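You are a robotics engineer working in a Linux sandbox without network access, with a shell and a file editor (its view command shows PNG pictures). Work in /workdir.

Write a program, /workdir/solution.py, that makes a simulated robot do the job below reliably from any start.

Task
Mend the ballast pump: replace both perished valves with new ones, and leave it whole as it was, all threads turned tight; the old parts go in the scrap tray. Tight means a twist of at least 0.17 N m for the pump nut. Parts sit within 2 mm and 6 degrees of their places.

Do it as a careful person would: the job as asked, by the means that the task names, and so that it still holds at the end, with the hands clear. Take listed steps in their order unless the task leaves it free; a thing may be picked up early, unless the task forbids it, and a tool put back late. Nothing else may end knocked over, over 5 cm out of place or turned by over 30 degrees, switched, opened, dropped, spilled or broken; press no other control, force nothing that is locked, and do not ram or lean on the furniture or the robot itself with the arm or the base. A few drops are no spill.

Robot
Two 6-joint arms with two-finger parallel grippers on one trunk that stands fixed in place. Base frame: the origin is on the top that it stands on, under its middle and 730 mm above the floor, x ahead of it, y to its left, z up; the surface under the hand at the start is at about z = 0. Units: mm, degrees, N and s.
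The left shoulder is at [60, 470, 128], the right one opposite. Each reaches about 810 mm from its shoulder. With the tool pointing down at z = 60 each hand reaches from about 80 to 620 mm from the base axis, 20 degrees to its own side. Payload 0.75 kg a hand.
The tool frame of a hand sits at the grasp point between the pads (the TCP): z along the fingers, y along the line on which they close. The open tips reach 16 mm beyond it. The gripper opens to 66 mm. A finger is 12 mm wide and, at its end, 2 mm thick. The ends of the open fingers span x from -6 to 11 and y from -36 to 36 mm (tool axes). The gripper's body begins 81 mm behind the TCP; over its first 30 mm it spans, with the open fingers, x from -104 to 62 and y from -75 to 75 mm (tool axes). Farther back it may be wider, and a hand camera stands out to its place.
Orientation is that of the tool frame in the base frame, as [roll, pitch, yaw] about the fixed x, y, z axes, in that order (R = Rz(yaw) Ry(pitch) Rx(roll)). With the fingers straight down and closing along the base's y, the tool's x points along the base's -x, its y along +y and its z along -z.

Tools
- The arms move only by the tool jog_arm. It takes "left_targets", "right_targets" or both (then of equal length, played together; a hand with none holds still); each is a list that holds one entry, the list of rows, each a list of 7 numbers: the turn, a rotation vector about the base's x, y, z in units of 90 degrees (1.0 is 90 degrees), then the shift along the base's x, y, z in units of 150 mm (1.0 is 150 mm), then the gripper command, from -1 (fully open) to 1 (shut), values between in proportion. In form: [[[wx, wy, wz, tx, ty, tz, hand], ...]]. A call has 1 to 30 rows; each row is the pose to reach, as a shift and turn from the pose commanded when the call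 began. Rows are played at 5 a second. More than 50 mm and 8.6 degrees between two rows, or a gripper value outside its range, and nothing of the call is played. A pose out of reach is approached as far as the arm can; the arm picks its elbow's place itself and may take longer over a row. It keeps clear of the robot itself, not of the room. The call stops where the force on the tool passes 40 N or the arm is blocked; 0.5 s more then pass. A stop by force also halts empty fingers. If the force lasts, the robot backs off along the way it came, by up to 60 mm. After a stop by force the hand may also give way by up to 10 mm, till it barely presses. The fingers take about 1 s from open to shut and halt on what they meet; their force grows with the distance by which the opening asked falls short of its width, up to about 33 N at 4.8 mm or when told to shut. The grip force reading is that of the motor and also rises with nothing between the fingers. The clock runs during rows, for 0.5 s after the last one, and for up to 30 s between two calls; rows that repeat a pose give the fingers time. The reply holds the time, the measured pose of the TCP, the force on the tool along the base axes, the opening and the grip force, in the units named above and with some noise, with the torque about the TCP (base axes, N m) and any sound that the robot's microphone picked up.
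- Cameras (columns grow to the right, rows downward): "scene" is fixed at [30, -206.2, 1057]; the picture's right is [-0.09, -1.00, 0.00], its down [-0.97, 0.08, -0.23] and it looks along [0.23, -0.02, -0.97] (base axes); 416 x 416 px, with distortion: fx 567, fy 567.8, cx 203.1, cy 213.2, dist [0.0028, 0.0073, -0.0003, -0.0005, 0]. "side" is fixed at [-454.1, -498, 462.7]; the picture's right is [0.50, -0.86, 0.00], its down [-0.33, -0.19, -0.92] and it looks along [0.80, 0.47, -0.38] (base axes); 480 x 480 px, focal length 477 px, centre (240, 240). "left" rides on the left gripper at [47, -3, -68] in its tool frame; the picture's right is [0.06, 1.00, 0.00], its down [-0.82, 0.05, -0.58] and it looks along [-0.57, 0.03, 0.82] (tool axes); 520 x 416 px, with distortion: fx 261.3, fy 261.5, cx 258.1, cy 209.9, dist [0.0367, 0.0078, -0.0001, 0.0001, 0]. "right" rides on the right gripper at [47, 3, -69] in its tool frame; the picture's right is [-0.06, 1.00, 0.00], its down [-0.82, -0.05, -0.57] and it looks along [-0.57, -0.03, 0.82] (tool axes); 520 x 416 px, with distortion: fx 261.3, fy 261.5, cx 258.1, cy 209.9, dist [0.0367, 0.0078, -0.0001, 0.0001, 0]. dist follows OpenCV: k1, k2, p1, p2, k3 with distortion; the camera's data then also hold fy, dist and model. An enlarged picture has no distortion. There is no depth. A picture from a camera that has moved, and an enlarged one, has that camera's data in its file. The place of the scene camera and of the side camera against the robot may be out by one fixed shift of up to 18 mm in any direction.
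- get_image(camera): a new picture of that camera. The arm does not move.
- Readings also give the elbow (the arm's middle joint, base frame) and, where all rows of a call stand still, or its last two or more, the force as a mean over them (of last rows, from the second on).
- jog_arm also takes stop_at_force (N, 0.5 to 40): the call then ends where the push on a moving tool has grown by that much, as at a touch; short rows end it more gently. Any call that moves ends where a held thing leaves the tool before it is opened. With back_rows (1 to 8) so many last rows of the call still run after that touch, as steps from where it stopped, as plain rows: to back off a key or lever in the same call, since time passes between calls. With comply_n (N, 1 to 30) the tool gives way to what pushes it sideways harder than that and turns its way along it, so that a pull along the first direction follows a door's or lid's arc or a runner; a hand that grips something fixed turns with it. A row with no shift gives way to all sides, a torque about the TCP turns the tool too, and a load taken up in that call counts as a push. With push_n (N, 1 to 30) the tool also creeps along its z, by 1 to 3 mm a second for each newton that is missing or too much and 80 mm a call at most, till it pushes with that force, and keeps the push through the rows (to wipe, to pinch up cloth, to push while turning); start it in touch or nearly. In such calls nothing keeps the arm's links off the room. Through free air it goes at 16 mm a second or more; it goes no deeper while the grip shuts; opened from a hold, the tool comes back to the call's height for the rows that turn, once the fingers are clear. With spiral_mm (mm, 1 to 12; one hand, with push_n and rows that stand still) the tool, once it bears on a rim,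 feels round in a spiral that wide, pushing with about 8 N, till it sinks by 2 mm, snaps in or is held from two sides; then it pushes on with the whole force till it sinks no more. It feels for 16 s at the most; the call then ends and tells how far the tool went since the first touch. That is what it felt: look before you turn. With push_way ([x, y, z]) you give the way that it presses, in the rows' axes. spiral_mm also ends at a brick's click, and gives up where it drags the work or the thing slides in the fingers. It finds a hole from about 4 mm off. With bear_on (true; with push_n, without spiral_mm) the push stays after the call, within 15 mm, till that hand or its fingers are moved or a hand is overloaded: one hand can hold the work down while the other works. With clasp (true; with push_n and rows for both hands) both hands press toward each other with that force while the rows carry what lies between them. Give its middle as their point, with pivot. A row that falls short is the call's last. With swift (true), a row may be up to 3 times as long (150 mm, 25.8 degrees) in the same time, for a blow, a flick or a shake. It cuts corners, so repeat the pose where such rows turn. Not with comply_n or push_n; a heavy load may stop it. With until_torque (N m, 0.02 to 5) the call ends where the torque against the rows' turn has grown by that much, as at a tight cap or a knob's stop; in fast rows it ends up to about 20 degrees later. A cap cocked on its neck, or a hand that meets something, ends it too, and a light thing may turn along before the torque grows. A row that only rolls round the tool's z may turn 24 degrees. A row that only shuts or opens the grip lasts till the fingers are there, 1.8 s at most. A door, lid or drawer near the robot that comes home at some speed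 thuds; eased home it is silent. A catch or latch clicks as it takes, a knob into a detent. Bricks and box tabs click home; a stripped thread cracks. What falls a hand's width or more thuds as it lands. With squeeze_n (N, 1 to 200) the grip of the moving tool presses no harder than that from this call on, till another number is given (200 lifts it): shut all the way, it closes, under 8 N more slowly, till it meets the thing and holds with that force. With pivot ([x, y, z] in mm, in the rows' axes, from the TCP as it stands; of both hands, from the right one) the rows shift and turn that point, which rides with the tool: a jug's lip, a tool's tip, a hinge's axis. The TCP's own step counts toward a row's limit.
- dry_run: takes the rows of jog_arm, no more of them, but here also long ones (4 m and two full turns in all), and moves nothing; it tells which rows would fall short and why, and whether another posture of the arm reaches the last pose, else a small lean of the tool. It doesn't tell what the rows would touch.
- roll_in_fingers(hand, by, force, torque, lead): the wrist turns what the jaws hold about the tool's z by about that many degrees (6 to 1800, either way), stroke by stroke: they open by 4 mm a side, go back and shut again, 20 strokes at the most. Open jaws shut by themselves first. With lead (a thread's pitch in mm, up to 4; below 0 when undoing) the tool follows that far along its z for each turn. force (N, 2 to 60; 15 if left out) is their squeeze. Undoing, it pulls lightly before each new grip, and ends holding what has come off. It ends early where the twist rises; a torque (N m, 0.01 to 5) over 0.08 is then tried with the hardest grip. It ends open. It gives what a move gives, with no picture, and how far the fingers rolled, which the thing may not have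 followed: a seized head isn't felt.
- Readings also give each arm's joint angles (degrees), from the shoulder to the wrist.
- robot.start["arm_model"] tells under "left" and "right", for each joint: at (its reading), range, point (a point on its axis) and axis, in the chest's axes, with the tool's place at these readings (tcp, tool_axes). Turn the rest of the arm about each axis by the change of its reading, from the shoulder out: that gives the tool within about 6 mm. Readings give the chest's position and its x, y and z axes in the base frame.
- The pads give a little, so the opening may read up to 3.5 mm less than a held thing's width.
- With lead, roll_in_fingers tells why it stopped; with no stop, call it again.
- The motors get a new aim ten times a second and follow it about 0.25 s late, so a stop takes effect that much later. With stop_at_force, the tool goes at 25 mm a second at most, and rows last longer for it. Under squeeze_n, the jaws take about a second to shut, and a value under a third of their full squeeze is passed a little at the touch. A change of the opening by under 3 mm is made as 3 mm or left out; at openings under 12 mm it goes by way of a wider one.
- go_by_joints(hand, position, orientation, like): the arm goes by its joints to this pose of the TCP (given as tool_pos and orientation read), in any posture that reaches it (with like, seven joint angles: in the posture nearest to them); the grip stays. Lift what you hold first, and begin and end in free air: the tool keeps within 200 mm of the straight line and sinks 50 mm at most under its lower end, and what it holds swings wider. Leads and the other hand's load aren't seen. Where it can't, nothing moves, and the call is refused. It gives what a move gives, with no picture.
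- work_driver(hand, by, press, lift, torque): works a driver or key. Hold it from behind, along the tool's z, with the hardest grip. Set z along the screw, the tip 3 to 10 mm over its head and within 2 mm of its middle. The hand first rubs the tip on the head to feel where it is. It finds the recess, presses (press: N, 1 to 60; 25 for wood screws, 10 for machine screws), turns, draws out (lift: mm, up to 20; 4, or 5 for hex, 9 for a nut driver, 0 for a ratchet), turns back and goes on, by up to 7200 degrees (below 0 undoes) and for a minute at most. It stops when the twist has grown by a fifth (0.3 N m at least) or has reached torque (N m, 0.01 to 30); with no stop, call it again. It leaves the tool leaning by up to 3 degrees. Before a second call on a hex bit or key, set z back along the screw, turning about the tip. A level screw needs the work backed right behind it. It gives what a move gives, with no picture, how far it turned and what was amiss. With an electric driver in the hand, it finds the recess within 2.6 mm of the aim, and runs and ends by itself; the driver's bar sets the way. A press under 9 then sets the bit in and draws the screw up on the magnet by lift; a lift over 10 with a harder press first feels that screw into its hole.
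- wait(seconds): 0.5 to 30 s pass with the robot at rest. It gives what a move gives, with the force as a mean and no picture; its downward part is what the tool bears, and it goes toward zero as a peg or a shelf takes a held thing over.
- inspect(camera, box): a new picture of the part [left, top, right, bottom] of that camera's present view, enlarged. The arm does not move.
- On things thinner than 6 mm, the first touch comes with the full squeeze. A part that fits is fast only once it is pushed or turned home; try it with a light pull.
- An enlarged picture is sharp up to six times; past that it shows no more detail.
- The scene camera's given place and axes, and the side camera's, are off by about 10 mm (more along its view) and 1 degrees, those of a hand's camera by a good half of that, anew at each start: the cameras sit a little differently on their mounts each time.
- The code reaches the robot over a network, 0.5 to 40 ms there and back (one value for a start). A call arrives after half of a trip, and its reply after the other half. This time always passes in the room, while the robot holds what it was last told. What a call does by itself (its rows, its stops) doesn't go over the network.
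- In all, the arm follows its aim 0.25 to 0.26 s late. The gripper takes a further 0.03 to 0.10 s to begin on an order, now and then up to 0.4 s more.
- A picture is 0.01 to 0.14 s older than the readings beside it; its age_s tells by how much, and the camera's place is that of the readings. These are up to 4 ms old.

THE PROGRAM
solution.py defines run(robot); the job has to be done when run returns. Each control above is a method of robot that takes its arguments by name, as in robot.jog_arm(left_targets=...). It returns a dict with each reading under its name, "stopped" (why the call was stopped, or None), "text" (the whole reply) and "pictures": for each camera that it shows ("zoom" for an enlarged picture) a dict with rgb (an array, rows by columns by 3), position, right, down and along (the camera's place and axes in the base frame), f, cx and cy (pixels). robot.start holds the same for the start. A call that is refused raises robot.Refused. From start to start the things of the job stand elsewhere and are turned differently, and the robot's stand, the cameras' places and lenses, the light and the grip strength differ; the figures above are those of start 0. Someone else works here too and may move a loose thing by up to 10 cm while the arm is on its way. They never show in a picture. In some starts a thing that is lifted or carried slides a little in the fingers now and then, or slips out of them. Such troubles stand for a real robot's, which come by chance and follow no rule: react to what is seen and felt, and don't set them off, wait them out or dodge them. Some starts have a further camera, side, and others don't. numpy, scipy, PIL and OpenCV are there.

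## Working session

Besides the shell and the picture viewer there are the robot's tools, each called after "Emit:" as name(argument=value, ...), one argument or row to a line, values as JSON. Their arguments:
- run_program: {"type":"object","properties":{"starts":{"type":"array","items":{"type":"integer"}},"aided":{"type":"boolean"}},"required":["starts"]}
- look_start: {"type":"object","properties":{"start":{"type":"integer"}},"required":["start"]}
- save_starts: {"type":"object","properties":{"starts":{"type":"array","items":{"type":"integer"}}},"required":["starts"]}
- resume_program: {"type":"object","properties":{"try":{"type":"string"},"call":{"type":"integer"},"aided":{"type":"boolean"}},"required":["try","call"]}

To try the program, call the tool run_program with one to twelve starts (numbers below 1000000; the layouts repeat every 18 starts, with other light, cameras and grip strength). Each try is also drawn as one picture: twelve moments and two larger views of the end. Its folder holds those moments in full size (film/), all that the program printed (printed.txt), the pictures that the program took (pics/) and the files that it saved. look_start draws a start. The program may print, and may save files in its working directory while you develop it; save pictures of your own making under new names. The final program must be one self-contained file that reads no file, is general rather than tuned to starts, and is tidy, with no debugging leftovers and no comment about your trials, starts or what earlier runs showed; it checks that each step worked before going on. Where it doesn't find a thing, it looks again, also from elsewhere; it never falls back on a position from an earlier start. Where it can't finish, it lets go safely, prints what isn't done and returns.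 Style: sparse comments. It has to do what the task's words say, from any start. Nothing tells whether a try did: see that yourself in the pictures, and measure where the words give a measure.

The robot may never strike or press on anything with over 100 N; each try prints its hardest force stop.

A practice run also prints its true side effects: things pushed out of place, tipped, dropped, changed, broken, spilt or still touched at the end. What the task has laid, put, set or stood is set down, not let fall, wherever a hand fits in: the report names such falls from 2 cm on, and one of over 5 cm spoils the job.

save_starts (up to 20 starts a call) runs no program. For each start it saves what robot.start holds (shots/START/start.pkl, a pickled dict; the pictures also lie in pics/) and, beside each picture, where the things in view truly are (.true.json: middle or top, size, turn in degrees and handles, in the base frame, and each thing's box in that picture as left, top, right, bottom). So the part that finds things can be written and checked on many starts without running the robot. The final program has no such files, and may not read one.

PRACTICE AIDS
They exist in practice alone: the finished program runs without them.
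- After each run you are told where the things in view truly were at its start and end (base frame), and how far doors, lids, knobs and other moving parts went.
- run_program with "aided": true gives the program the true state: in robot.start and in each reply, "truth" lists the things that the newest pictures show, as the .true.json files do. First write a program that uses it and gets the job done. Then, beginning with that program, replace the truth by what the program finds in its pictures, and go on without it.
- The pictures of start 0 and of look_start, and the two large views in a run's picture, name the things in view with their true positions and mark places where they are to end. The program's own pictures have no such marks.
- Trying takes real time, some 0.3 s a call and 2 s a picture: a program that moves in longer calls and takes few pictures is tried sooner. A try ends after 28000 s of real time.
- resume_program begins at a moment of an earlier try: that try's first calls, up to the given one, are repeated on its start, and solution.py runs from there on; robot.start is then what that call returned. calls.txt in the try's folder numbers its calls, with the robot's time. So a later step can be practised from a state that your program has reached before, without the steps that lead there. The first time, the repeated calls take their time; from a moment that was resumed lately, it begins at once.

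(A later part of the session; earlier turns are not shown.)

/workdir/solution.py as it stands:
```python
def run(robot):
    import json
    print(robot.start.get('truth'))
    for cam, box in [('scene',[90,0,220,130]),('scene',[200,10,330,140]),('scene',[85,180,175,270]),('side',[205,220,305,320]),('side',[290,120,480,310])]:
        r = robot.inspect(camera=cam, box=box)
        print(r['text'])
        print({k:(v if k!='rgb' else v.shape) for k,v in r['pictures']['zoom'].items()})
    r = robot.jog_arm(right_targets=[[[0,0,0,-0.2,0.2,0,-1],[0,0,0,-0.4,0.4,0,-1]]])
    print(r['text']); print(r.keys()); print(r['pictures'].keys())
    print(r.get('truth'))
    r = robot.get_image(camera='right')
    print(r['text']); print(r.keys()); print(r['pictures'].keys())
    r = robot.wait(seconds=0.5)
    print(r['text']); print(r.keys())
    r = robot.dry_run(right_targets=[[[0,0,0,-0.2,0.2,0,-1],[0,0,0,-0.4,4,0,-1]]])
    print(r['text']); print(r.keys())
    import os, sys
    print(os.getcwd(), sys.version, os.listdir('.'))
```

Emit:
run_program(
  starts=[0],
  aided=true,
)

```text
start 0: the program ran to its end; ended at 2 s after 9 calls; force stops 0; side effects: none; picture: runs/003_start0/film.png
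truly, at the start (base frame, mm): new valve middle [366.0, -50.0, 12.0], turned 24.0 degrees; new valve middle [139.0, -50.0, 12.0], turned 115.0 degrees; valve plate middle [270.0, -100.0, 52.0], turned -90.0 degrees; pump head middle [262.0, -100.0, 70.0], turned -90.0 degrees; clamp bar middle [270.0, -100.0, 86.0], turned -90.0 degrees; pump nut middle [270.0, -55.0, 96.0], turned -90.0 degrees; pump nut middle [270.0, -145.0, 96.0], turned -90.0 degrees; scrap tray top [76.0, -256.0, 4.0], turned 120.0 degrees; large gear middle [290.0, 446.0, 38.0], turned -90.0 degrees; large gear middle [290.0, 524.0, 38.0], turned -90.0 degrees; gear holder middle [290.0, 485.0, 10.0], turned -90.0 degrees; beacon mast middle [322.0, -607.0, 31.0], turned -90.0 degrees; snorkel mast middle [322.0, -645.0, 34.0], turned -90.0 degrees; bronze bush middle [185.0, 350.0, 8.0], turned -90.0 degrees; periscope middle [322.0, -683.0, 45.0], turned -90.0 degrees; bearing bar middle [410.0, 290.0, 17.0], turned -90.0 degrees
truly, at the end (base frame, mm): new valve middle [366.0, -50.0, 12.0], turned 24.0 degrees; new valve middle [139.0, -50.0, 12.0], turned 115.0 degrees; valve plate middle [270.0, -100.0, 52.0], turned -90.0 degrees; pump head middle [262.0, -100.0, 70.0], turned -90.0 degrees; clamp bar middle [270.0, -100.0, 86.0], turned -90.0 degrees; pump nut middle [270.0, -55.0, 96.0], turned -90.0 degrees; pump nut middle [270.0, -145.0, 96.0], turned -90.0 degrees; scrap tray top [76.0, -256.0, 4.0], turned 120.0 degrees; large gear middle [290.0, 446.0, 38.0], turned -90.0 degrees; large gear middle [290.0, 524.0, 38.0], turned -90.0 degrees; gear holder middle [290.0, 485.0, 10.0], turned -90.0 degrees; bronze bush middle [185.0, 350.0, 8.0], turned -90.0 degrees;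 beacon mast middle [322.0, -607.0, 31.0], turned -90.0 degrees; bearing bar middle [410.0, 290.0, 17.0], turned -90.0 degrees; bar rest middle [410.0, 310.0, 7.0], turned -90.0 degrees; bronze bush middle [185.0, 295.0, 8.0], turned -90.0 degrees
 'foot_top_z': [6.0, 70.0]}, {'name': 'gear holder', 'centre': [290.0, 485.0, 10.0], 'size': [136.0, 48.0, 20.0], 'yaw': -90.0, 'tilt': 0, 'foot_top_z': [0.0, 20.0]}, {'name': 'bronze bush', 'centre': [185.0, 350.0, 8.0], 'size': [17.0, 17.0, 15.0], 'yaw': -90.0, 'tilt': 0, 'foot_top_z': [0.0, 15.0]}, {'name': 'beacon mast', 'centre': [322.0, -607.0, 31.0], 'size': [11.0, 11.0, 54.0], 'yaw': -90.0, 'tilt': 0, 'foot_top_z': [4.0, 58.0]}, {'name': 'bearing bar', 'centre': [410.0, 290.0, 17.0], 'size': [194.0, 26.0, 8.0], 'yaw': -90.0, 'tilt': 0, 'foot_top_z': [13.0, 21.0]}, {'name': 'bar rest', 'centre': [410.0, 310.0, 7.0], 'size': [124.0, 48.0, 13.0], 'yaw': -90.0, 'tilt': 0, 'foot_top_z': [0.0, 13.0]}, {'name': 'bronze bush', 'centre': [185.0, 295.0, 8.0], 'size': [17.0, 17.0, 15.0], 'yaw': -90.0, 'tilt': 0, 'foot_top_z': [0.0, 15.0]}]
taken
dict_keys(['stopped', 'text', 'taken', 'truth', 'pictures'])
dict_keys(['right'])
time: 2.0
left_tool_pos: [300.4, 469.9, 326.6]
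left_orientation: [179.9, -0.3, -179.9]
left_wrist_force: [-0.3, -1.1, -0.2]
left_mean force: [-0.58, -0.25, -0.77]
left_moment: [0.04, -0.13, 0.02]
left_width: 66.0
left_gripper_force: 0.1
left_joint angles: [0.1, -19.3, 0.0, 90.7, -0.1, 108.9, 0.1]
left_elbow: [16.7, 470.2, 431.1]
right_tool_pos: [294.3, -390.9, 334.5]
right_orientation: [-179.4, -0.7, -180.0]
right_wrist_force: [5.3, 0.8, 3.8]
right_mean force: [5.92, 1.34, 4.13]
right_moment: [0.04, -0.13, 0.03]
right_width: 66.0
right_gripper_force: 0.2
right_joint angles: [18.9, -17.2, 0.0, 87.3, -0.3, 110.8, 18.7]
right_elbow: [30.0, -480.0, 432.0]
chest position: [-0.1, -0.1, 127.9]
chest axes: [[1.0, 0.0, 0.0], [0.0, 1.0, 0.0], [0.0, 0.0, 1.0]]
dict_keys(['stopped', 'text', 'time', 'left_tool_pos', 'left_orientation', 'left_wrist_force', 'left_mean force', 'left_moment', 'left_width', 'left_gripper_force', 'left_joint angles', 'left_elbow', 'right_tool_pos', 'right_orientation', 'right_wrist_force', 'right_mean force', 'right_moment', 'right_width', 'right_gripper_force', 'right_joint angles', 'right_elbow', 'chest position', 'chest axes', 'truth', 'pictures'])
right hand would fall short: row 2 (row 2: joint 5 at its end (1 is at the shoulder); short by 281.0 mm and 0.0 degrees; no clear posture reaches the last pose from here)
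dict_keys(['stopped', 'text', 'right hand would fall short', 'truth', 'pictures'])
/workdir/runs/003_start0 3.13.15 (main, Aug  5 2026, 12:25:43) [GCC 15.3.0] ['.link', 'solution.py', 'printed.txt', 'pics']
```

```bash
cd /workdir; ls -la runs/003_start0 runs/003_start0/*/; cat runs/003_start0/calls.txt; cut -c1-600 runs/003_start0/printed.txt | head -70
```

```text
runs/003_start0:
total 696
drwxr-xr-x 4 agent agent   4096 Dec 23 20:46 .
drwxr-xr-x 4 agent agent   4096 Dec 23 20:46 ..
-rw-r--r-- 1 agent agent    143 Jan  1  1970 calls.txt
drwxr-xr-x 2 agent agent   4096 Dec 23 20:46 film
-rw-r--r-- 1 agent agent 674189 Jan  1  1970 film.png
drwxr-xr-x 2 agent agent   4096 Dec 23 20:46 pics
-rw-r--r-- 1 agent agent   8641 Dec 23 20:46 printed.txt
-rw-r--r-- 1 agent agent    933 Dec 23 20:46 solution.py

runs/003_start0/film/:
total 2168
drwxr-xr-x 2 agent agent   4096 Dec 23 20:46 .
drwxr-xr-x 4 agent agent   4096 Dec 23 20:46 ..
-rw-r--r-- 1 agent agent 184020 Jan  1  1970 00_0s.png
-rw-r--r-- 1 agent agent 184020 Jan  1  1970 01_0s.png
-rw-r--r-- 1 agent agent 184020 Jan  1  1970 02_0s.png
-rw-r--r-- 1 agent agent 184020 Jan  1  1970 03_0s.png
-rw-r--r-- 1 agent agent 184020 Jan  1  1970 04_0s.png
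-rw-r--r-- 1 agent agent 184020 Jan  1  1970 05_0s.png
-rw-r--r-- 1 agent agent 182732 Jan  1  1970 06_2s.png
-rw-r--r-- 1 agent agent 182732 Jan  1  1970 07_2s.png
-rw-r--r-- 1 agent agent 182732 Jan  1  1970 08_2s.png
-rw-r--r-- 1 agent agent 182732 Jan  1  1970 09_2s.png
-rw-r--r-- 1 agent agent 182732 Jan  1  1970 10_2s.png
-rw-r--r-- 1 agent agent 182732 Jan  1  1970 11_2s.png

runs/003_start0/pics/:
total 2888
drwxr-xr-x 2 agent agent   4096 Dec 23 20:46 .
drwxr-xr-x 4 agent agent   4096 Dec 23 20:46 ..
-rw-r--r-- 1 agent agent    270 Jan  1  1970 000_left.json
-rw-r--r-- 1 agent agent 246134 Jan  1  1970 000_left.png
-rw-r--r-- 1 agent agent    275 Jan  1  1970 000_right.json
-rw-r--r-- 1 agent agent 299688 Jan  1  1970 000_right.png
-rw-r--r-- 1 agent agent    275 Jan  1  1970 000_scene.json
-rw-r--r-- 1 agent agent 262761 Jan  1  1970 000_scene.png
-rw-r--r-- 1 agent agent    196 Jan  1  1970 000_side.json
-rw-r--r-- 1 agent agent 319494 Jan  1  1970 000_side.png
-rw-r--r-- 1 agent agent    197 Jan  1  1970 001_zoom.json
-rw-r--r-- 1 agent agent 286380 Jan  1  1970 001_zoom.png
-rw-r--r-- 1 agent agent    195 Jan  1  1970 002_zoom.json
-rw-r--r-- 1 agent agent 295920 Jan  1  1970 002_zoom.png
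-rw-r--r-- 1 agent agent    197 Jan  1  1970 003_zoom.json
-rw-r--r-- 1 agent agent 241702 Jan  1  1970 003_zoom.png
-rw-r--r-- 1 agent agent    196 Jan  1  1970 004_zoom.json
-rw-r--r-- 1 agent agent 293519 Jan  1  1970 004_zoom.png
-rw-r--r-- 1 agent agent    198 Jan  1  1970 005_zoom.json
-rw-r--r-- 1 agent agent 329749 Jan  1  1970 005_zoom.png
-rw-r--r-- 1 agent agent    275 Jan  1  1970 007_right.json
-rw-r--r-- 1 agent agent 305060 Jan  1  1970 007_right.png
1 0.0 s inspect
2 0.1 s inspect
3 0.1 s inspect
4 0.1 s inspect
5 0.1 s inspect
6 1.0 s jog_arm
7 1.0 s get_image
8 2.0 s wait
9 2.1 s dry_run
[{'name': 'new valve', 'centre': [366.0, -50.0, 12.0], 'size': [16.0, 16.0, 23.0], 'yaw': 24.0, 'tilt': 0, 'foot_top_z': [0.0, 23.0]}, {'name': 'new valve', 'centre': [139.0, -50.0, 12.0], 'size': [16.0, 16.0, 23.0], 'yaw': 115.0, 'tilt': 0, 'foot_top_z': [0.0, 23.0]}, {'name': 'valve plate', 'centre': [270.0, -100.0, 52.0], 'size': [110.0, 42.0, 14.0], 'yaw': -90.0, 'tilt': 0, 'foot_top_z': [45.0, 59.0]}, {'name': 'pump head', 'centre': [262.0, -100.0, 70.0], 'size': [110.0, 59.0, 22.0], 'yaw': -90.0, 'tilt': 0, 'foot_top_z': [59.0, 81.0]}, {'name': 'clamp bar', 'centre': [270.0, -100.0, 86.0
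3.20 times; it has an f, cx and cy of its own
{'position': array([  30. , -206.2, 1057. ]), 'right': array([-0.0868, -0.9962,  0.    ]), 'down': array([-0.9688,  0.0844, -0.2329]), 'along': array([ 0.232 , -0.0202, -0.9725]), 'f': 1815.4, 'cx': 361.7, 'cy': 681.4, 'age_s': 0.022, 'rgb': (416, 416, 3)}
3.20 times; it has an f, cx and cy of its own
{'position': array([  30. , -206.2, 1057. ]), 'right': array([-0.0868, -0.9962,  0.    ]), 'down': array([-0.9688,  0.0844, -0.2329]), 'along': array([ 0.232 , -0.0202, -0.9725]), 'f': 1815.4, 'cx': 9.7, 'cy': 649.4, 'age_s': 0.042, 'rgb': (416, 416, 3)}
4.62 times; it has an f, cx and cy of its own
{'position': array([  30. , -206.2, 1057. ]), 'right': array([-0.0868, -0.9962,  0.    ]), 'down': array([-0.9688,  0.0844, -0.2329]), 'along': array([ 0.232 , -0.0202, -0.9725]), 'f': 2621.4, 'cx': 545.7, 'cy': 153.5, 'age_s': 0.028, 'rgb': (416, 416, 3)}
4.80 times; it has an f, cx and cy of its own
{'position': array([-454.1, -498. ,  462.7]), 'right': array([ 0.5042, -0.8636,  0.    ]), 'down': array([-0.3322, -0.194 , -0.9231]), 'along': array([ 0.7971,  0.4654, -0.3847]), 'f': 2288.6, 'cx': 168.0, 'cy': 96.0, 'age_s': 0.022, 'rgb': (480, 480, 3)}
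2.53 times; it has an f, cx and cy of its own
{'position': array([-454.1, -498. ,  462.7]), 'right': array([ 0.5042, -0.8636,  0.    ]), 'down': array([-0.3322, -0.194 , -0.9231]), 'along': array([ 0.7971,  0.4654, -0.3847]), 'f': 1204.5, 'cx': -126.3, 'cy': 303.2, 'age_s': 0.042, 'rgb': (480, 480, 3)}
time: 1.0
left_tool_pos: [300.4, 469.9, 326.6]
left_orientation: [179.9, -0.3, -179.9]
left_wrist_force: [-0.8, 0.3, -0.6]
left_moment: [0.0, -0.14, -0.03]
left_width: 66.0
left_gripper_force: 0.1
left_joint angles: [0.1, -19.3, 0.0, 90.7, -0.1, 108.9, 0.1]
left_elbow: [16.7, 470.2, 431.1]
right_tool_pos: [295.5, -391.9, 335.2]
right_orientation: [-179.5, -0.6, 179.9]
right_wrist_force: [5.6, 2.3, 4.3]
right_moment: [0.05, -0.19, 0.04]
right_width: 66.0
right_gripper_force: 0.0
right_joint angles: [18.6, -17.1, 0.0, 87.1, -0.3, 110.8, 18.6]
right_elbow: [30.0, -480.0, 432.0]
right joints allow a turn about the tool's z of: [150.0, -190.0]
chest position: [-0.1, -0.1, 127.9]
chest axes: [[1.0, 0.0, 0.0], [0.0, 1.0, 0.0], [0.0, 0.0, 1.0]]
dict_keys(['stopped', 'text', 'time', 'left_tool_pos', 'left_orientation', 'left_wrist_force', 'left_moment', 'left_width', 'left_gripper_force', 'left_joint angles', 'left_elbow', 'right_tool_pos', 'right_orientation', 'right_wrist_force', 'right_moment', 'right_width', 'right_gripper_force', 'right_joint angles', 'right_elbow', "right joints allow a turn about the tool's z of", 'chest position', 'chest axes', 'truth', 'pictures'])
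dict_keys([])
[{'name': 'new valve', 'centre': [366.0, -50.0, 12.0], 'size': [16.0, 16.0, 23.0], 'yaw': 24.0, 'tilt': 0, 'foot_top_z': [0.0, 23.0]}, {'name': 'new valve', 'centre': [139.0, -50.0, 12.0], 'size': [16.0, 16.0, 23.0], 'yaw': 115.0, 'tilt': 0, 'foot_top_z': [0.0, 23.0]}, {'name': 'valve plate', 'centre': [270.0, -100.0, 52.0], 'size': [110.0, 42.0, 14.0], 'yaw': -90.0, 'tilt': 0, 'foot_top_z': [45.0, 59.0]}, {'name': 'pump head', 'centre': [262.0, -100.0, 70.0], 'size': [110.0, 59.0, 22.0], 'yaw': -90.0, 'tilt': 0, 'foot_top_z': [59.0, 81.0]}, {'name': 'clamp bar', 'centre': [270.0, -100.0, 86.0
taken
dict_keys(['stopped', 'text', 'taken', 'truth', 'pictures'])
dict_keys(['right'])
time: 2.0
left_tool_pos: [300.4, 469.9, 326.6]
left_orientation: [179.9, -0.3, -179.9]
left_wrist_force: [-0.3, -1.1, -0.2]
left_mean force: [-0.58, -0.25, -0.77]
left_moment: [0.04, -0.13, 0.02]
left_width: 66.0
left_gripper_force: 0.1
left_joint angles: [0.1, -19.3, 0.0, 90.7, -0.1, 108.9, 0.1]
left_elbow: [16.7, 470.2, 431.1]
right_tool_pos: [294.3, -390.9, 334.5]
right_orientation: [-179.4, -0.7, -180.0]
right_wrist_force: [5.3, 0.8, 3.8]
right_mean force: [5.92, 1.34, 4.13]
right_moment: [0.04, -0.13, 0.03]
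right_width: 66.0
right_gripper_force: 0.2
right_joint angles: [18.9, -17.2, 0.0, 87.3, -0.3, 110.8, 18.7]
right_elbow: [30.0, -480.0, 432.0]
chest position: [-0.1, -0.1, 127.9]
chest axes: [[1.0, 0.0, 0.0], [0.0, 1.0, 0.0], [0.0, 0.0, 1.0]]
dict_keys(['stopped', 'text', 'time', 'left_tool_pos', 'left_orientation', 'left_wrist_force', 'left_mean force', 'left_moment', 'left_width', 'left_gripper_force', 'left_joint angles', 'left_elbow', 'right_tool_pos', 'right_orientation', 'right_wrist_force', 'right_mean force', 'right_moment', 'right_width', 'right_gripper_force', 'right_joint angles', 'right_elbow', 'chest position', 'chest axes', 'truth', 'pictures'])
right hand would fall short: row 2 (row 2: joint 5 at its end (1 is at the shoulder); short by 281.0 mm and 0.0 degrees; no clear posture reaches the last pose from here)
dict_keys(['stopped', 'text', 'right hand would fall short', 'truth', 'pictures'])
/workdir/runs/003_start0 3.13.15 (main, Aug  5 2026, 12:25:43) [GCC 15.3.0] ['.link', 'solution.py', 'printed.txt', 'pics']
```

```bash
cd /workdir; cat > mont.py <<'EOF'
import sys
from PIL import Image, ImageDraw
def mont(files,out,cols=3,scale=1.0,label=True):
    ims=[Image.open(f).convert('RGB') for f in files]
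    w=int(max(i.width for i in ims)*scale); h=int(max(i.height for i in ims)*scale)
    rows=(len(ims)+cols-1)//cols
    W=Image.new('RGB',(w*cols,h*rows))
    for k,(im,f) in enumerate(zip(ims,files)):
        im=im.resize((int(im.width*scale),int(im.height*scale)),Image.LANCZOS)
        if label: ImageDraw.Draw(im).text((3,3),f.split('/')[-1][:-4],fill=(255,255,0))
        W.paste(im,((k%cols)*w,(k//cols)*h))
    W.save(out)
if __name__=='__main__':
    mont(sys.argv[4:],sys.argv[1],int(sys.argv[2]),float(sys.argv[3]))
EOF
python3 mont.py pics/m.png 3 1 runs/003_start0/pics/00[1-7]*.png
```

```text
(no output)
```

View /workdir/pics/m.png

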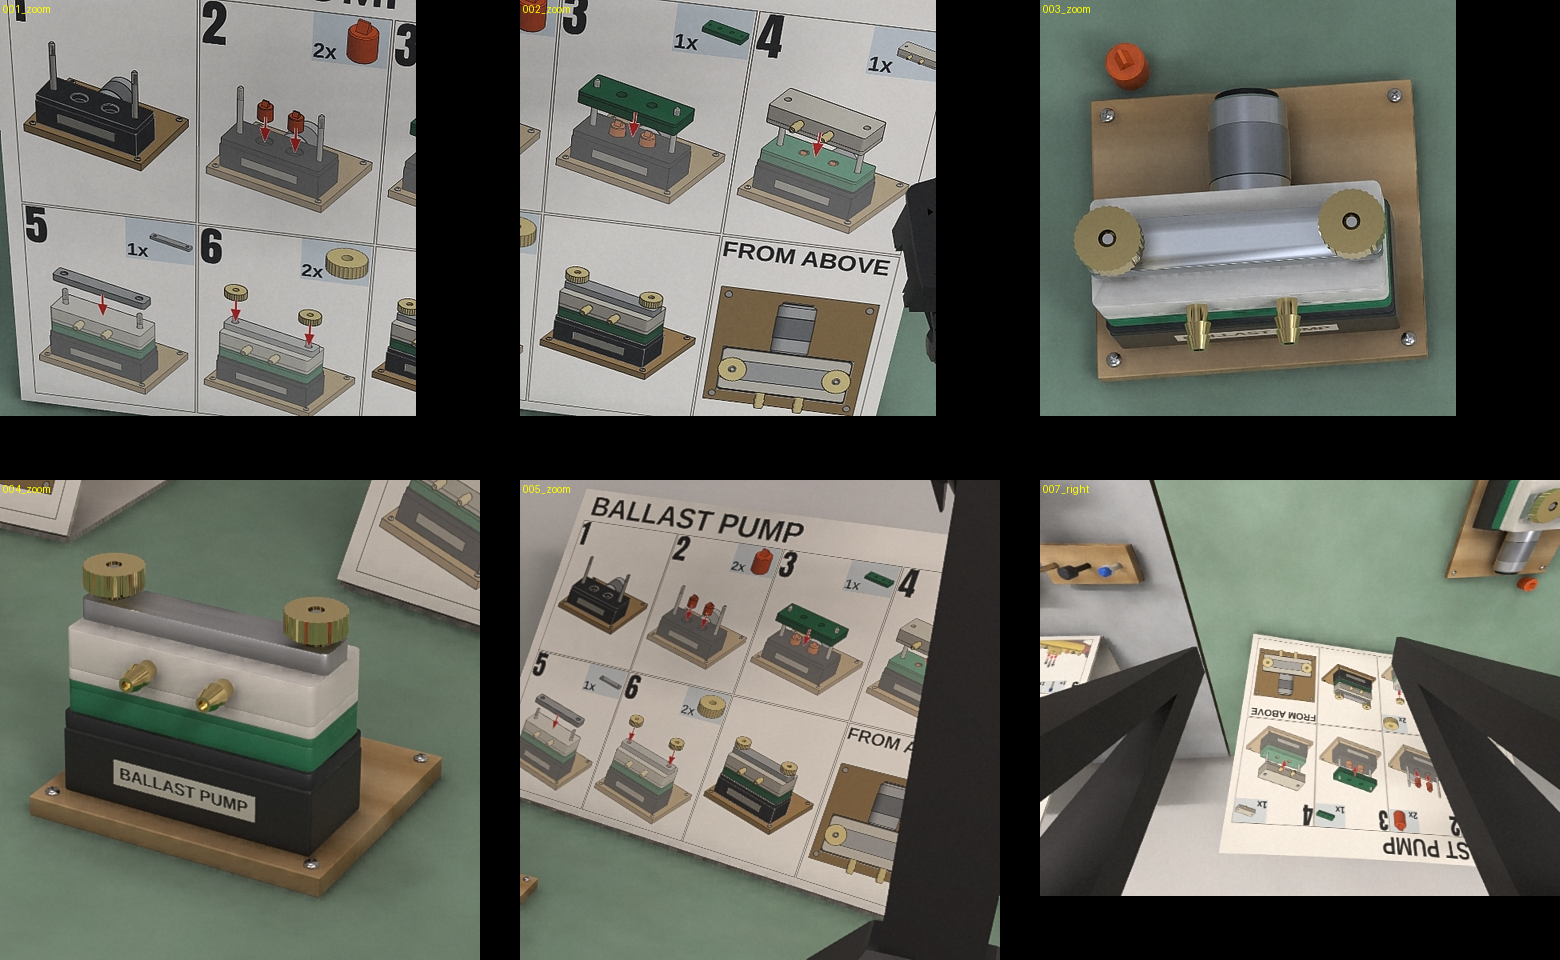

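```bash
cd /workdir; mkdir -p dev; cat > dev/exp_base.py <<'EOF'
import pickle, time
import numpy as np
from scipy.spatial.transform import Rotation as Rot
np.set_printoptions(precision=2, suppress=True, linewidth=200)
def down(yaw):
    return Rot.from_euler('xyz',[180,0,yaw],degrees=True).as_matrix()
class Exp:
    def __init__(s, robot, side='right'):
        s.robot=robot; s.side=side; s.log=[]; s.grip=-1
        s.take(robot.start,'start')
        s.cp=s.p.copy(); s.cR=s.R.copy()
    def take(s,r,tag):
        if s.side+'_tool_pos' in r:
            s.r=r
            s.p=np.array(r[s.side+'_tool_pos'],float)
            s.R=Rot.from_euler('xyz',r[s.side+'_orientation'],degrees=True).as_matrix()
        s.log.append(dict(tag=tag,r=r,cp=getattr(s,'cp',None),cR=getattr(s,'cR',None),p=s.p,R=s.R,state={k:v for k,v in s.r.items() if k.startswith(s.side)}))
    def rel(s,dp=(0,0,0),dw=(0,0,0),grip=None,step=25,rstep=8,hold=0,tag='',**kw):
        dp=np.array(dp,float); dw=np.array(dw,float)
        if grip is not None: s.grip=grip
        n=int(max(1,np.ceil(np.linalg.norm(dp)/step),np.ceil(np.linalg.norm(dw)/rstep)))
        rows=[[*(dw*(i+1)/n/90),*(dp*(i+1)/n/150),s.grip] for i in range(n)]
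        rows+= [rows[-1]]*hold
        rows=[[float(x) for x in r] for r in rows]
        r=s.robot.jog_arm(**{s.side+'_targets':[rows]},**kw)
        s.cp=s.cp+dp; s.cR=Rot.from_rotvec(dw,degrees=True).as_matrix()@s.cR
        s.take(r,tag)
        if r['stopped']: print('STOP',r['stopped'])
        return r
    def cmd(s,p,R=None,**kw):
        dw=(0,0,0) if R is None else Rot.from_matrix(R@s.cR.T).as_rotvec(degrees=True)
        return s.rel(np.array(p)-s.cp,dw,**kw)
    def goto(s,p,R,n=3,**kw):
        for i in range(n):
            s.rel(np.array(p)-s.p,Rot.from_matrix(R@s.R.T).as_rotvec(degrees=True),hold=1,**kw)
    def show(s,t=''):
        r=s.r; h=s.side
        print(t,'p',s.p,'off',s.p-s.cp,'roff',Rot.from_matrix(s.R@s.cR.T).as_rotvec(degrees=True),'F',r[h+'_wrist_force'],'M',r[h+'_moment'],'w',r[h+'_width'],r[h+'_gripper_force'],'q',r[h+'_joint angles'])
    def pic(s,tag,cam=None,box=None):
        cam=cam or s.side
        r=s.robot.get_image(camera=cam) if box is None else s.robot.inspect(camera=cam,box=box)
        s.take(r,tag); return r
    def save(s): pickle.dump(s.log,open('log.pkl','wb'))
EOF
cat > dev/e1.py <<'EOF'
def run(robot):
    e=Exp(robot); t0=time.time()
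    e.goto([270,-100,230],down(180)); e.show(); e.pic('a')
    for yaw in (135,90):
        e.goto([270,-100,200],down(yaw)); e.show(); e.pic('y%d'%yaw)
    for yaw in (180,225,270):
        e.goto([270,-100,200],down(yaw)); e.show(); e.pic('y%d'%yaw)
    e.goto([270,-100,150],down(270)); e.show(); e.pic('low')
    for g in (-0.5,0,0.5,1,-1):
        e.rel(grip=g,hold=6); e.show(); e.pic('g%g'%g)
    print('t',time.time()-t0)
    for ax in range(3):
        for d in [2]*6+[-2]*12+[2]*6:
            v=np.zeros(3); v[ax]=d
            e.rel(v,hold=1,tag='hyst'); e.show('%d %d'%(ax,d))
    print('t',time.time()-t0)
    e.save()
EOF
cat dev/exp_base.py dev/e1.py > solution.py
```

```text
(no output)
```

Emit:
run_program(
  starts=[0],
  aided=true,
)

```text
start 0: the program ran to its end; ended at 105 s after 110 calls; force stops 0; side effects: none; picture: runs/004_start0/film.png
truly, at the start (base frame, mm): new valve middle [366.0, -50.0, 12.0], turned 24.0 degrees; new valve middle [139.0, -50.0, 12.0], turned 115.0 degrees; valve plate middle [270.0, -100.0, 52.0], turned -90.0 degrees; pump head middle [262.0, -100.0, 70.0], turned -90.0 degrees; clamp bar middle [270.0, -100.0, 86.0], turned -90.0 degrees; pump nut middle [270.0, -55.0, 96.0], turned -90.0 degrees; pump nut middle [270.0, -145.0, 96.0], turned -90.0 degrees; scrap tray top [76.0, -256.0, 4.0], turned 120.0 degrees; large gear middle [290.0, 446.0, 38.0], turned -90.0 degrees; large gear middle [290.0, 524.0, 38.0], turned -90.0 degrees; gear holder middle [290.0, 485.0, 10.0], turned -90.0 degrees; beacon mast middle [322.0, -607.0, 31.0], turned -90.0 degrees; snorkel mast middle [322.0, -645.0, 34.0], turned -90.0 degrees; bronze bush middle [185.0, 350.0, 8.0], turned -90.0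 degrees; periscope middle [322.0, -683.0, 45.0], turned -90.0 degrees; bearing bar middle [410.0, 290.0, 17.0], turned -90.0 degrees
truly, at the end (base frame, mm): new valve middle [366.0, -50.0, 12.0], turned 24.0 degrees; new valve middle [139.0, -50.0, 12.0], turned 115.0 degrees; valve plate middle [270.0, -100.0, 52.0], turned -90.0 degrees; pump head middle [262.0, -100.0, 70.0], turned -90.0 degrees; clamp bar middle [270.0, -100.0, 86.0], turned -90.0 degrees; pump nut middle [270.0, -55.0, 96.0], turned -90.0 degrees; pump nut middle [270.0, -145.0, 96.0], turned -90.0 degrees; scrap tray top [76.0, -256.0, 4.0], turned 120.0 degrees; gearbox nut middle [257.0, 95.0, 7.0], turned -90.0 degrees; drive joint middle [325.0, 95.0, 15.0], turned -90.0 degrees; gearbox nut middle [195.0, 95.0, 7.0], turned -90.0 degrees; drive joint middle [380.0, 95.0, 15.0], turned -90.0 degrees; scrap tray middle [76.0, -256.0, 11.0], turned -60.0 degrees; large gear middle [290.0, 446.0, 38.0], turned -90.0 degrees; large gear middle [290.0, 524.0, 38.0], turned -90.0 degrees; gear holder middle [290.0, 485.0, 10.0], turned -90.0 degrees
f [-0.3 -0.7  1.1] roff [0.29 0.41 0.07] F [1.2, 2.2, 2.2] M [-0.12, 0.05, 0.02] w 65.6 0.1 q [60.4, 14.5, 0.0, 85.5, 0.1, 80.3, -30.0]
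2 -2 p [270.6 -98.4 149.4] off [-0.5 -0.5  1. ] roff [0.29 0.41 0.07] F [1.0, 2.1, 2.7] M [-0.13, 0.04, 0.01] w 65.6 0.1 q [60.4, 14.5, 0.0, 85.9, 0.1, 79.9, -30.0]
2 -2 p [270.3 -98.8 147.7] off [-0.8 -0.9  1.3] roff [0.29 0.41 0.07] F [0.6, 1.6, 2.5] M [-0.16, 0.07, 0.03] w 65.6 0.1 q [60.4, 14.5, 0.0, 86.3, 0.1, 79.5, -30.0]
2 -2 p [270.4 -98.5 146.6] off [-0.7 -0.6  2.2] roff [0.39 0.31 0.17] F [0.5, 0.2, 3.0] M [-0.1, 0.09, 0.04] w 65.6 0.0 q [60.4, 14.5, 0.0, 86.4, 0.1, 79.2, -30.0]
2 -2 p [270.4 -99.  144. ] off [-0.7 -1.1  1.6] roff [0.39 0.41 0.17] F [0.2, 2.2, 3.4] M [-0.14, 0.05, 0.01] w 65.6 0.1 q [60.4, 14.6, 0.0, 86.9, 0.1, 78.8, -30.0]
2 -2 p [270.2 -99.1 142.5] off [-0.9 -1.2  2.1] roff [0.49 0.31 0.07] F [0.7, 1.1, 3.3] M [-0.13, 0.08, 0.0] w 65.6 0.1 q [60.4, 14.6, 0.0, 87.2, 0.1, 78.4, -30.0]
2 -2 p [270.  -99.4 140.8] off [-1.1 -1.5  2.4] roff [0.49 0.31 0.17] F [1.6, 0.3, 1.9] M [-0.13, 0.04, 0.04] w 65.6 0.0 q [60.4, 14.6, 0.0, 87.5, 0.1, 78.0, -30.0]
2 -2 p [269.9 -98.9 140.3] off [-1.2 -1.   3.9] roff [0.49 0.31 0.17] F [0.8, 0.5, 2.5] M [-0.17, 0.1, -0.01] w 65.6 0.1 q [60.4, 14.6, 0.0, 87.6, 0.1, 77.8, -30.0]
2 -2 p [270.4 -98.9 137.8] off [-0.7 -1.   3.4] roff [0.49 0.31 0.17] F [0.7, 0.6, 2.9] M [-0.13, 0.06, 0.04] w 65.6 0.0 q [60.4, 14.7, 0.0, 87.8, 0.1, 77.5, -30.0]
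2 2 p [270.3 -98.9 137.5] off [-0.8 -1.   1.1] roff [0.49 0.31 0.17] F [0.2, -0.4, 2.1] M [0.05, -0.05, 0.03] w 65.6 0.1 q [60.4, 14.8, 0.0, 87.9, 0.1, 77.5, -30.0]
2 2 p [269.7 -99.8 137.7] off [-1.4 -1.9 -0.7] roff [0.19 0.51 0.17] F [-1.7, -2.9, -0.6] M [0.12, -0.08, 0.02] w 65.6 0.0 q [60.4, 14.8, 0.0, 87.9, 0.1, 77.8, -30.0]
2 2 p [ 269.4 -100.5  138.1] off [-1.7 -2.6 -2.3] roff [-0.01  0.61  0.17] F [-3.7, -5.3, -1.7] M [0.13, -0.04, -0.01] w 65.6 0.0 q [60.4, 14.8, 0.0, 87.7, 0.1, 78.2, -30.0]
2 2 p [ 269.3 -100.1  139.3] off [-1.8 -2.2 -3.1] roff [-0.01  0.61  0.17] F [-4.4, -5.9, -2.7] M [0.16, -0.05, 0.04] w 65.6 0.1 q [60.4, 14.8, 0.0, 87.5, 0.1, 78.4, -30.0]
2 2 p [ 269.5 -100.5  141.3] off [-1.6 -2.6 -3.1] roff [-0.11  0.71  0.17] F [-2.9, -4.1, -1.9] M [0.15, -0.09, 0.01] w 65.6 0.0 q [60.4, 14.8, 0.0, 87.1, 0.1, 78.9, -30.0]
2 2 p [ 269.6 -100.2  142.6] off [-1.5 -2.3 -3.8] roff [-0.21  0.71  0.17] F [-2.5, -5.8, -2.6] M [0.16, -0.05, 0.04] w 65.6 0.1 q [60.4, 14.8, 0.0, 86.9, 0.1, 79.3, -30.0]
t 104.13678121566772
```

```bash
cd /workdir; cut -c1-150 runs/004_start0/printed.txt | awk 'NR<=13 || (NR>13 && NR<62)' | sed 's/ M .*//' ; python3 mont.py pics/m.png 3 1 $(ls runs/004_start0/pics/*right.png | tail -n +2 | head -12)
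```

```text
 p [271.2 -99.4 229.9] off [-2.4 -0.1 -1.3] roff [-0.7 -0.6  0.2] F [-4.1, -6.1, -3.7]
 p [270.2 -99.8 197.7] off [-0.4  0.3 -7.2] roff [-2.12 -0.14 -0.3 ] F [0.0, 1.7, 0.2]
 p [270.1 -99.  198. ] off [ -1.6   1.8 -12.9] roff [-2.99  0.9  -0.08] F [4.3, 6.9, 2.5]
 p [ 269.9 -100.4  196.4] off [-0.2 -0.9 -3.8] roff [-0.69  0.01 -0.2 ] F [3.5, 3.8, 2.5]
 p [270.4 -99.6 199.6] off [-0.6 -0.9 -7.3] roff [-0.91  0.51 -0.11] F [0.4, 1.2, 0.0]
 p [ 271.9 -101.   198.5] off [-0.3  0.4 -9.4] roff [-0.6   1.21 -0.12] F [2.8, 3.0, 0.7]
 p [268.9 -99.6 148.4] off [-2.2 -1.7  2. ] roff [ 0.5   0.21 -0.03] F [-2.8, -3.2, 0.2]
 p [269.  -99.7 148.1] off [-2.1 -1.8  1.7] roff [0.5  0.21 0.07] F [-1.9, -3.2, 1.0]
 p [269.  -99.7 147.9] off [-2.1 -1.8  1.5] roff [0.49 0.31 0.07] F [-1.9, -2.9, 0.2]
 p [269.  -99.5 147.4] off [-2.1 -1.6  1. ] roff [0.39 0.31 0.07] F [-1.8, -2.6, 0.5]
 p [269.1 -99.5 147.2] off [-2.  -1.6  0.8] roff [0.39 0.41 0.07] F [-1.7, -2.0, 0.3]
 p [269.4 -99.9 147.2] off [-1.7 -2.   0.8] roff [0.29 0.31 0.07] F [-3.1, -4.5, -1.4]
t 41.01793026924133
0 2 p [269.7 -99.9 146.6] off [-3.4 -2.   0.2] roff [0.19 0.41 0.07] F [-3.5, -5.5, -0.6]
0 2 p [271.1 -99.6 146.2] off [-4.  -1.7 -0.2] roff [0.09 0.41 0.07] F [-4.8, -6.6, -2.2]
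0 2 p [273.3 -99.3 145.6] off [-3.8 -1.4 -0.8] roff [0.09 0.41 0.17] F [-4.9, -6.8, -2.0]
0 2 p [ 275.4 -100.   145.6] off [-3.7 -2.1 -0.8] roff [0.09 0.41 0.07] F [-4.3, -7.0, -2.3]
0 2 p [277.1 -99.8 145.9] off [-4.  -1.9 -0.5] roff [0.09 0.41 0.07] F [-4.4, -7.1, -1.9]
0 2 p [ 278.8 -100.4  145.3] off [-4.3 -2.5 -1.1] roff [-0.01  0.51  0.07] F [-3.7, -5.8, -2.0]
0 -2 p [ 278.9 -100.3  145.3] off [-2.2 -2.4 -1.1] roff [0.09 0.51 0.07] F [-3.1, -3.3, -0.8]
0 -2 p [ 278.8 -100.3  145.2] off [-0.3 -2.4 -1.2] roff [0.09 0.51 0.07] F [-0.2, -1.3, 1.2]
0 -2 p [277.1 -99.3 144.9] off [ 0.  -1.4 -1.5] roff [-0.01  0.51  0.07] F [2.1, 1.9, 2.7]
0 -2 p [275.8 -99.2 144.2] off [ 0.7 -1.3 -2.2] roff [-0.11  0.61  0.07] F [1.7, 2.7, 1.9]
0 -2 p [273.7 -99.4 142.7] off [ 0.6 -1.5 -3.7] roff [-0.31  0.71  0.07] F [3.4, 3.4, 2.6]
0 -2 p [271.8 -99.8 140.4] off [ 0.7 -1.9 -6. ] roff [-0.51  0.81  0.06] F [3.5, 5.3, 2.8]
0 -2 p [269.7 -99.7 140. ] off [ 0.6 -1.8 -6.4] roff [-0.61  0.91  0.06] F [3.0, 5.4, 1.3]
0 -2 p [267.7 -99.6 138.3] off [ 0.6 -1.7 -8.1] roff [-0.81  1.01  0.06] F [3.4, 6.4, 1.4]
0 -2 p [265.6 -99.7 137.5] off [ 0.5 -1.8 -8.9] roff [-0.91  1.11  0.05] F [3.5, 6.3, 1.0]
0 -2 p [262.9 -98.9 136.8] off [-0.2 -1.  -9.6] roff [-1.01  1.11  0.05] F [4.7, 6.9, 0.6]
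0 -2 p [261.1 -98.7 135.4] off [  0.   -0.8 -11. ] roff [-1.11  1.21  0.05] F [4.3, 6.5, 0.8]
0 -2 p [259.2 -98.9 134.4] off [  0.1  -1.  -12. ] roff [-1.31  1.2   0.05] F [3.8, 7.3, 0.7]
0 2 p [259.1 -98.9 134.5] off [ -2.   -1.  -11.9] roff [-1.31  1.2   0.05] F [2.8, 6.3, -0.4]
0 2 p [260.4 -99.6 135. ] off [ -2.7  -1.7 -11.4] roff [-1.21  1.2   0.15] F [1.1, 2.2, -2.6]
0 2 p [ 262.  -100.2  135.1] off [ -3.1  -2.3 -11.3] roff [-1.21  1.21  0.05] F [-0.2, 0.0, -1.4]
0 2 p [ 263.9 -100.2  136.4] off [ -3.2  -2.3 -10. ] roff [-1.01  1.11  0.05] F [-2.1, -1.7, -2.9]
0 2 p [ 265.5 -100.9  136.4] off [ -3.6  -3.  -10. ] roff [-1.01  1.11  0.05] F [-2.1, -2.0, -2.5]
0 2 p [ 267.7 -100.4  138.8] off [-3.4 -2.5 -7.6] roff [-0.71  1.01  0.06] F [-1.7, -3.5, -3.8]
1 2 p [268.7 -98.8 140.6] off [-2.4 -2.9 -5.8] roff [-0.41  0.81  0.06] F [-2.4, -5.1, -2.3]
1 2 p [269.3 -97.  143.8] off [-1.8 -3.1 -2.6] roff [-0.11  0.61  0.07] F [-2.9, -6.6, -0.7]
1 2 p [270.1 -95.  145.6] off [-1.  -3.1 -0.8] roff [0.09 0.51 0.07] F [-3.9, -6.9, -2.0]
1 2 p [269.5 -93.2 145.9] off [-1.6 -3.3 -0.5] roff [0.19 0.51 0.07] F [-3.4, -8.3, -2.4]
1 2 p [270.  -91.4 145.7] off [-1.1 -3.5 -0.7] roff [0.19 0.51 0.07] F [-4.0, -7.1, -2.0]
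1 2 p [270.3 -89.5 146.2] off [-0.8 -3.6 -0.2] roff [0.19 0.51 0.07] F [-3.4, -7.7, -2.1]
1 -2 p [270.2 -89.5 146. ] off [-0.9 -1.6 -0.4] roff [0.19 0.51 0.07] F [1.7, 2.2, 1.9]
1 -2 p [269.4 -91.1 143.2] off [-1.7 -1.2 -3.2] roff [-0.11  0.61  0.07] F [1.7, 0.9, 0.9]
1 -2 p [269.2 -91.4 142.8] off [-1.9  0.5 -3.6] roff [-0.21  0.71  0.07] F [1.3, 2.8, 1.9]
1 -2 p [268.8 -93.4 140.3] off [-2.3  0.5 -6.1] roff [-0.51  0.91  0.06] F [2.3, 3.2, 1.4]
1 -2 p [268.4 -95.3 137.5] off [-2.7  0.6 -8.9] roff [-0.91  1.01  0.06] F [2.5, 6.4, 1.0]
1 -2 p [269.2 -97.7 135.6] off [ -1.9   0.2 -10.8] roff [-1.11  1.21  0.05] F [4.6, 7.0, 0.9]
1 -2 p [269.3 -99.6 133.4] off [ -1.8   0.3 -13. ] roff [-1.41  1.4   0.04] F [4.3, 7.5, 0.2]
1 -2 p [ 268.8 -102.3  133.1] off [ -2.3  -0.4 -13.3] roff [-1.41  1.4   0.14] F [5.2, 8.2, 0.3]
1 -2 p [ 268.5 -104.4  133. ] off [ -2.6  -0.5 -13.4] roff [-1.41  1.4   0.14] F [4.1, 9.3, 0.2]
1 -2 p [ 269.6 -105.9  133. ] off [ -1.5  -0.  -13.4] roff [-1.41  1.4   0.14] F [4.6, 9.1, 0.1]
1 -2 p [ 269.3 -107.1  133.6] off [ -1.8   0.8 -12.8] roff [-1.41  1.4   0.14] F [4.5, 9.5, 1.0]
1 -2 p [ 269.3 -109.5  134. ] off [ -1.8   0.4 -12.4] roff [-1.31  1.4   0.15] F [4.1, 8.6, 0.5]
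1 2 p [ 269.3 -109.5  134.2] off [ -1.8  -1.6 -12.2] roff [-1.31  1.4   0.15] F [1.6, 2.9, -1.9]
1 2 p [ 269.2 -109.4  134.5] off [ -1.9  -3.5 -11.9] roff [-1.31  1.3   0.05] F [0.6, -1.0, -3.2]
1 2 p [ 269.5 -108.   136.3] off [ -1.6  -4.1 -10.1] roff [-1.01  1.21  0.05] F [-0.9, -2.0, -3.1]
1 2 p [ 269.8 -105.5  139.2] off [-1.3 -3.6 -7.2] roff [-0.61  0.91  0.06] F [-1.3, -4.3, -3.2]
1 2 p [ 270.3 -103.8  141.3] off [-0.8 -3.9 -5.1] roff [-0.31  0.81  0.06] F [-2.1, -5.9, -2.5]
1 2 p [ 269.6 -101.   144.3] off [-1.5 -3.1 -2.1] roff [-0.01  0.61  0.07] F [-3.1, -5.8, -2.6]
```

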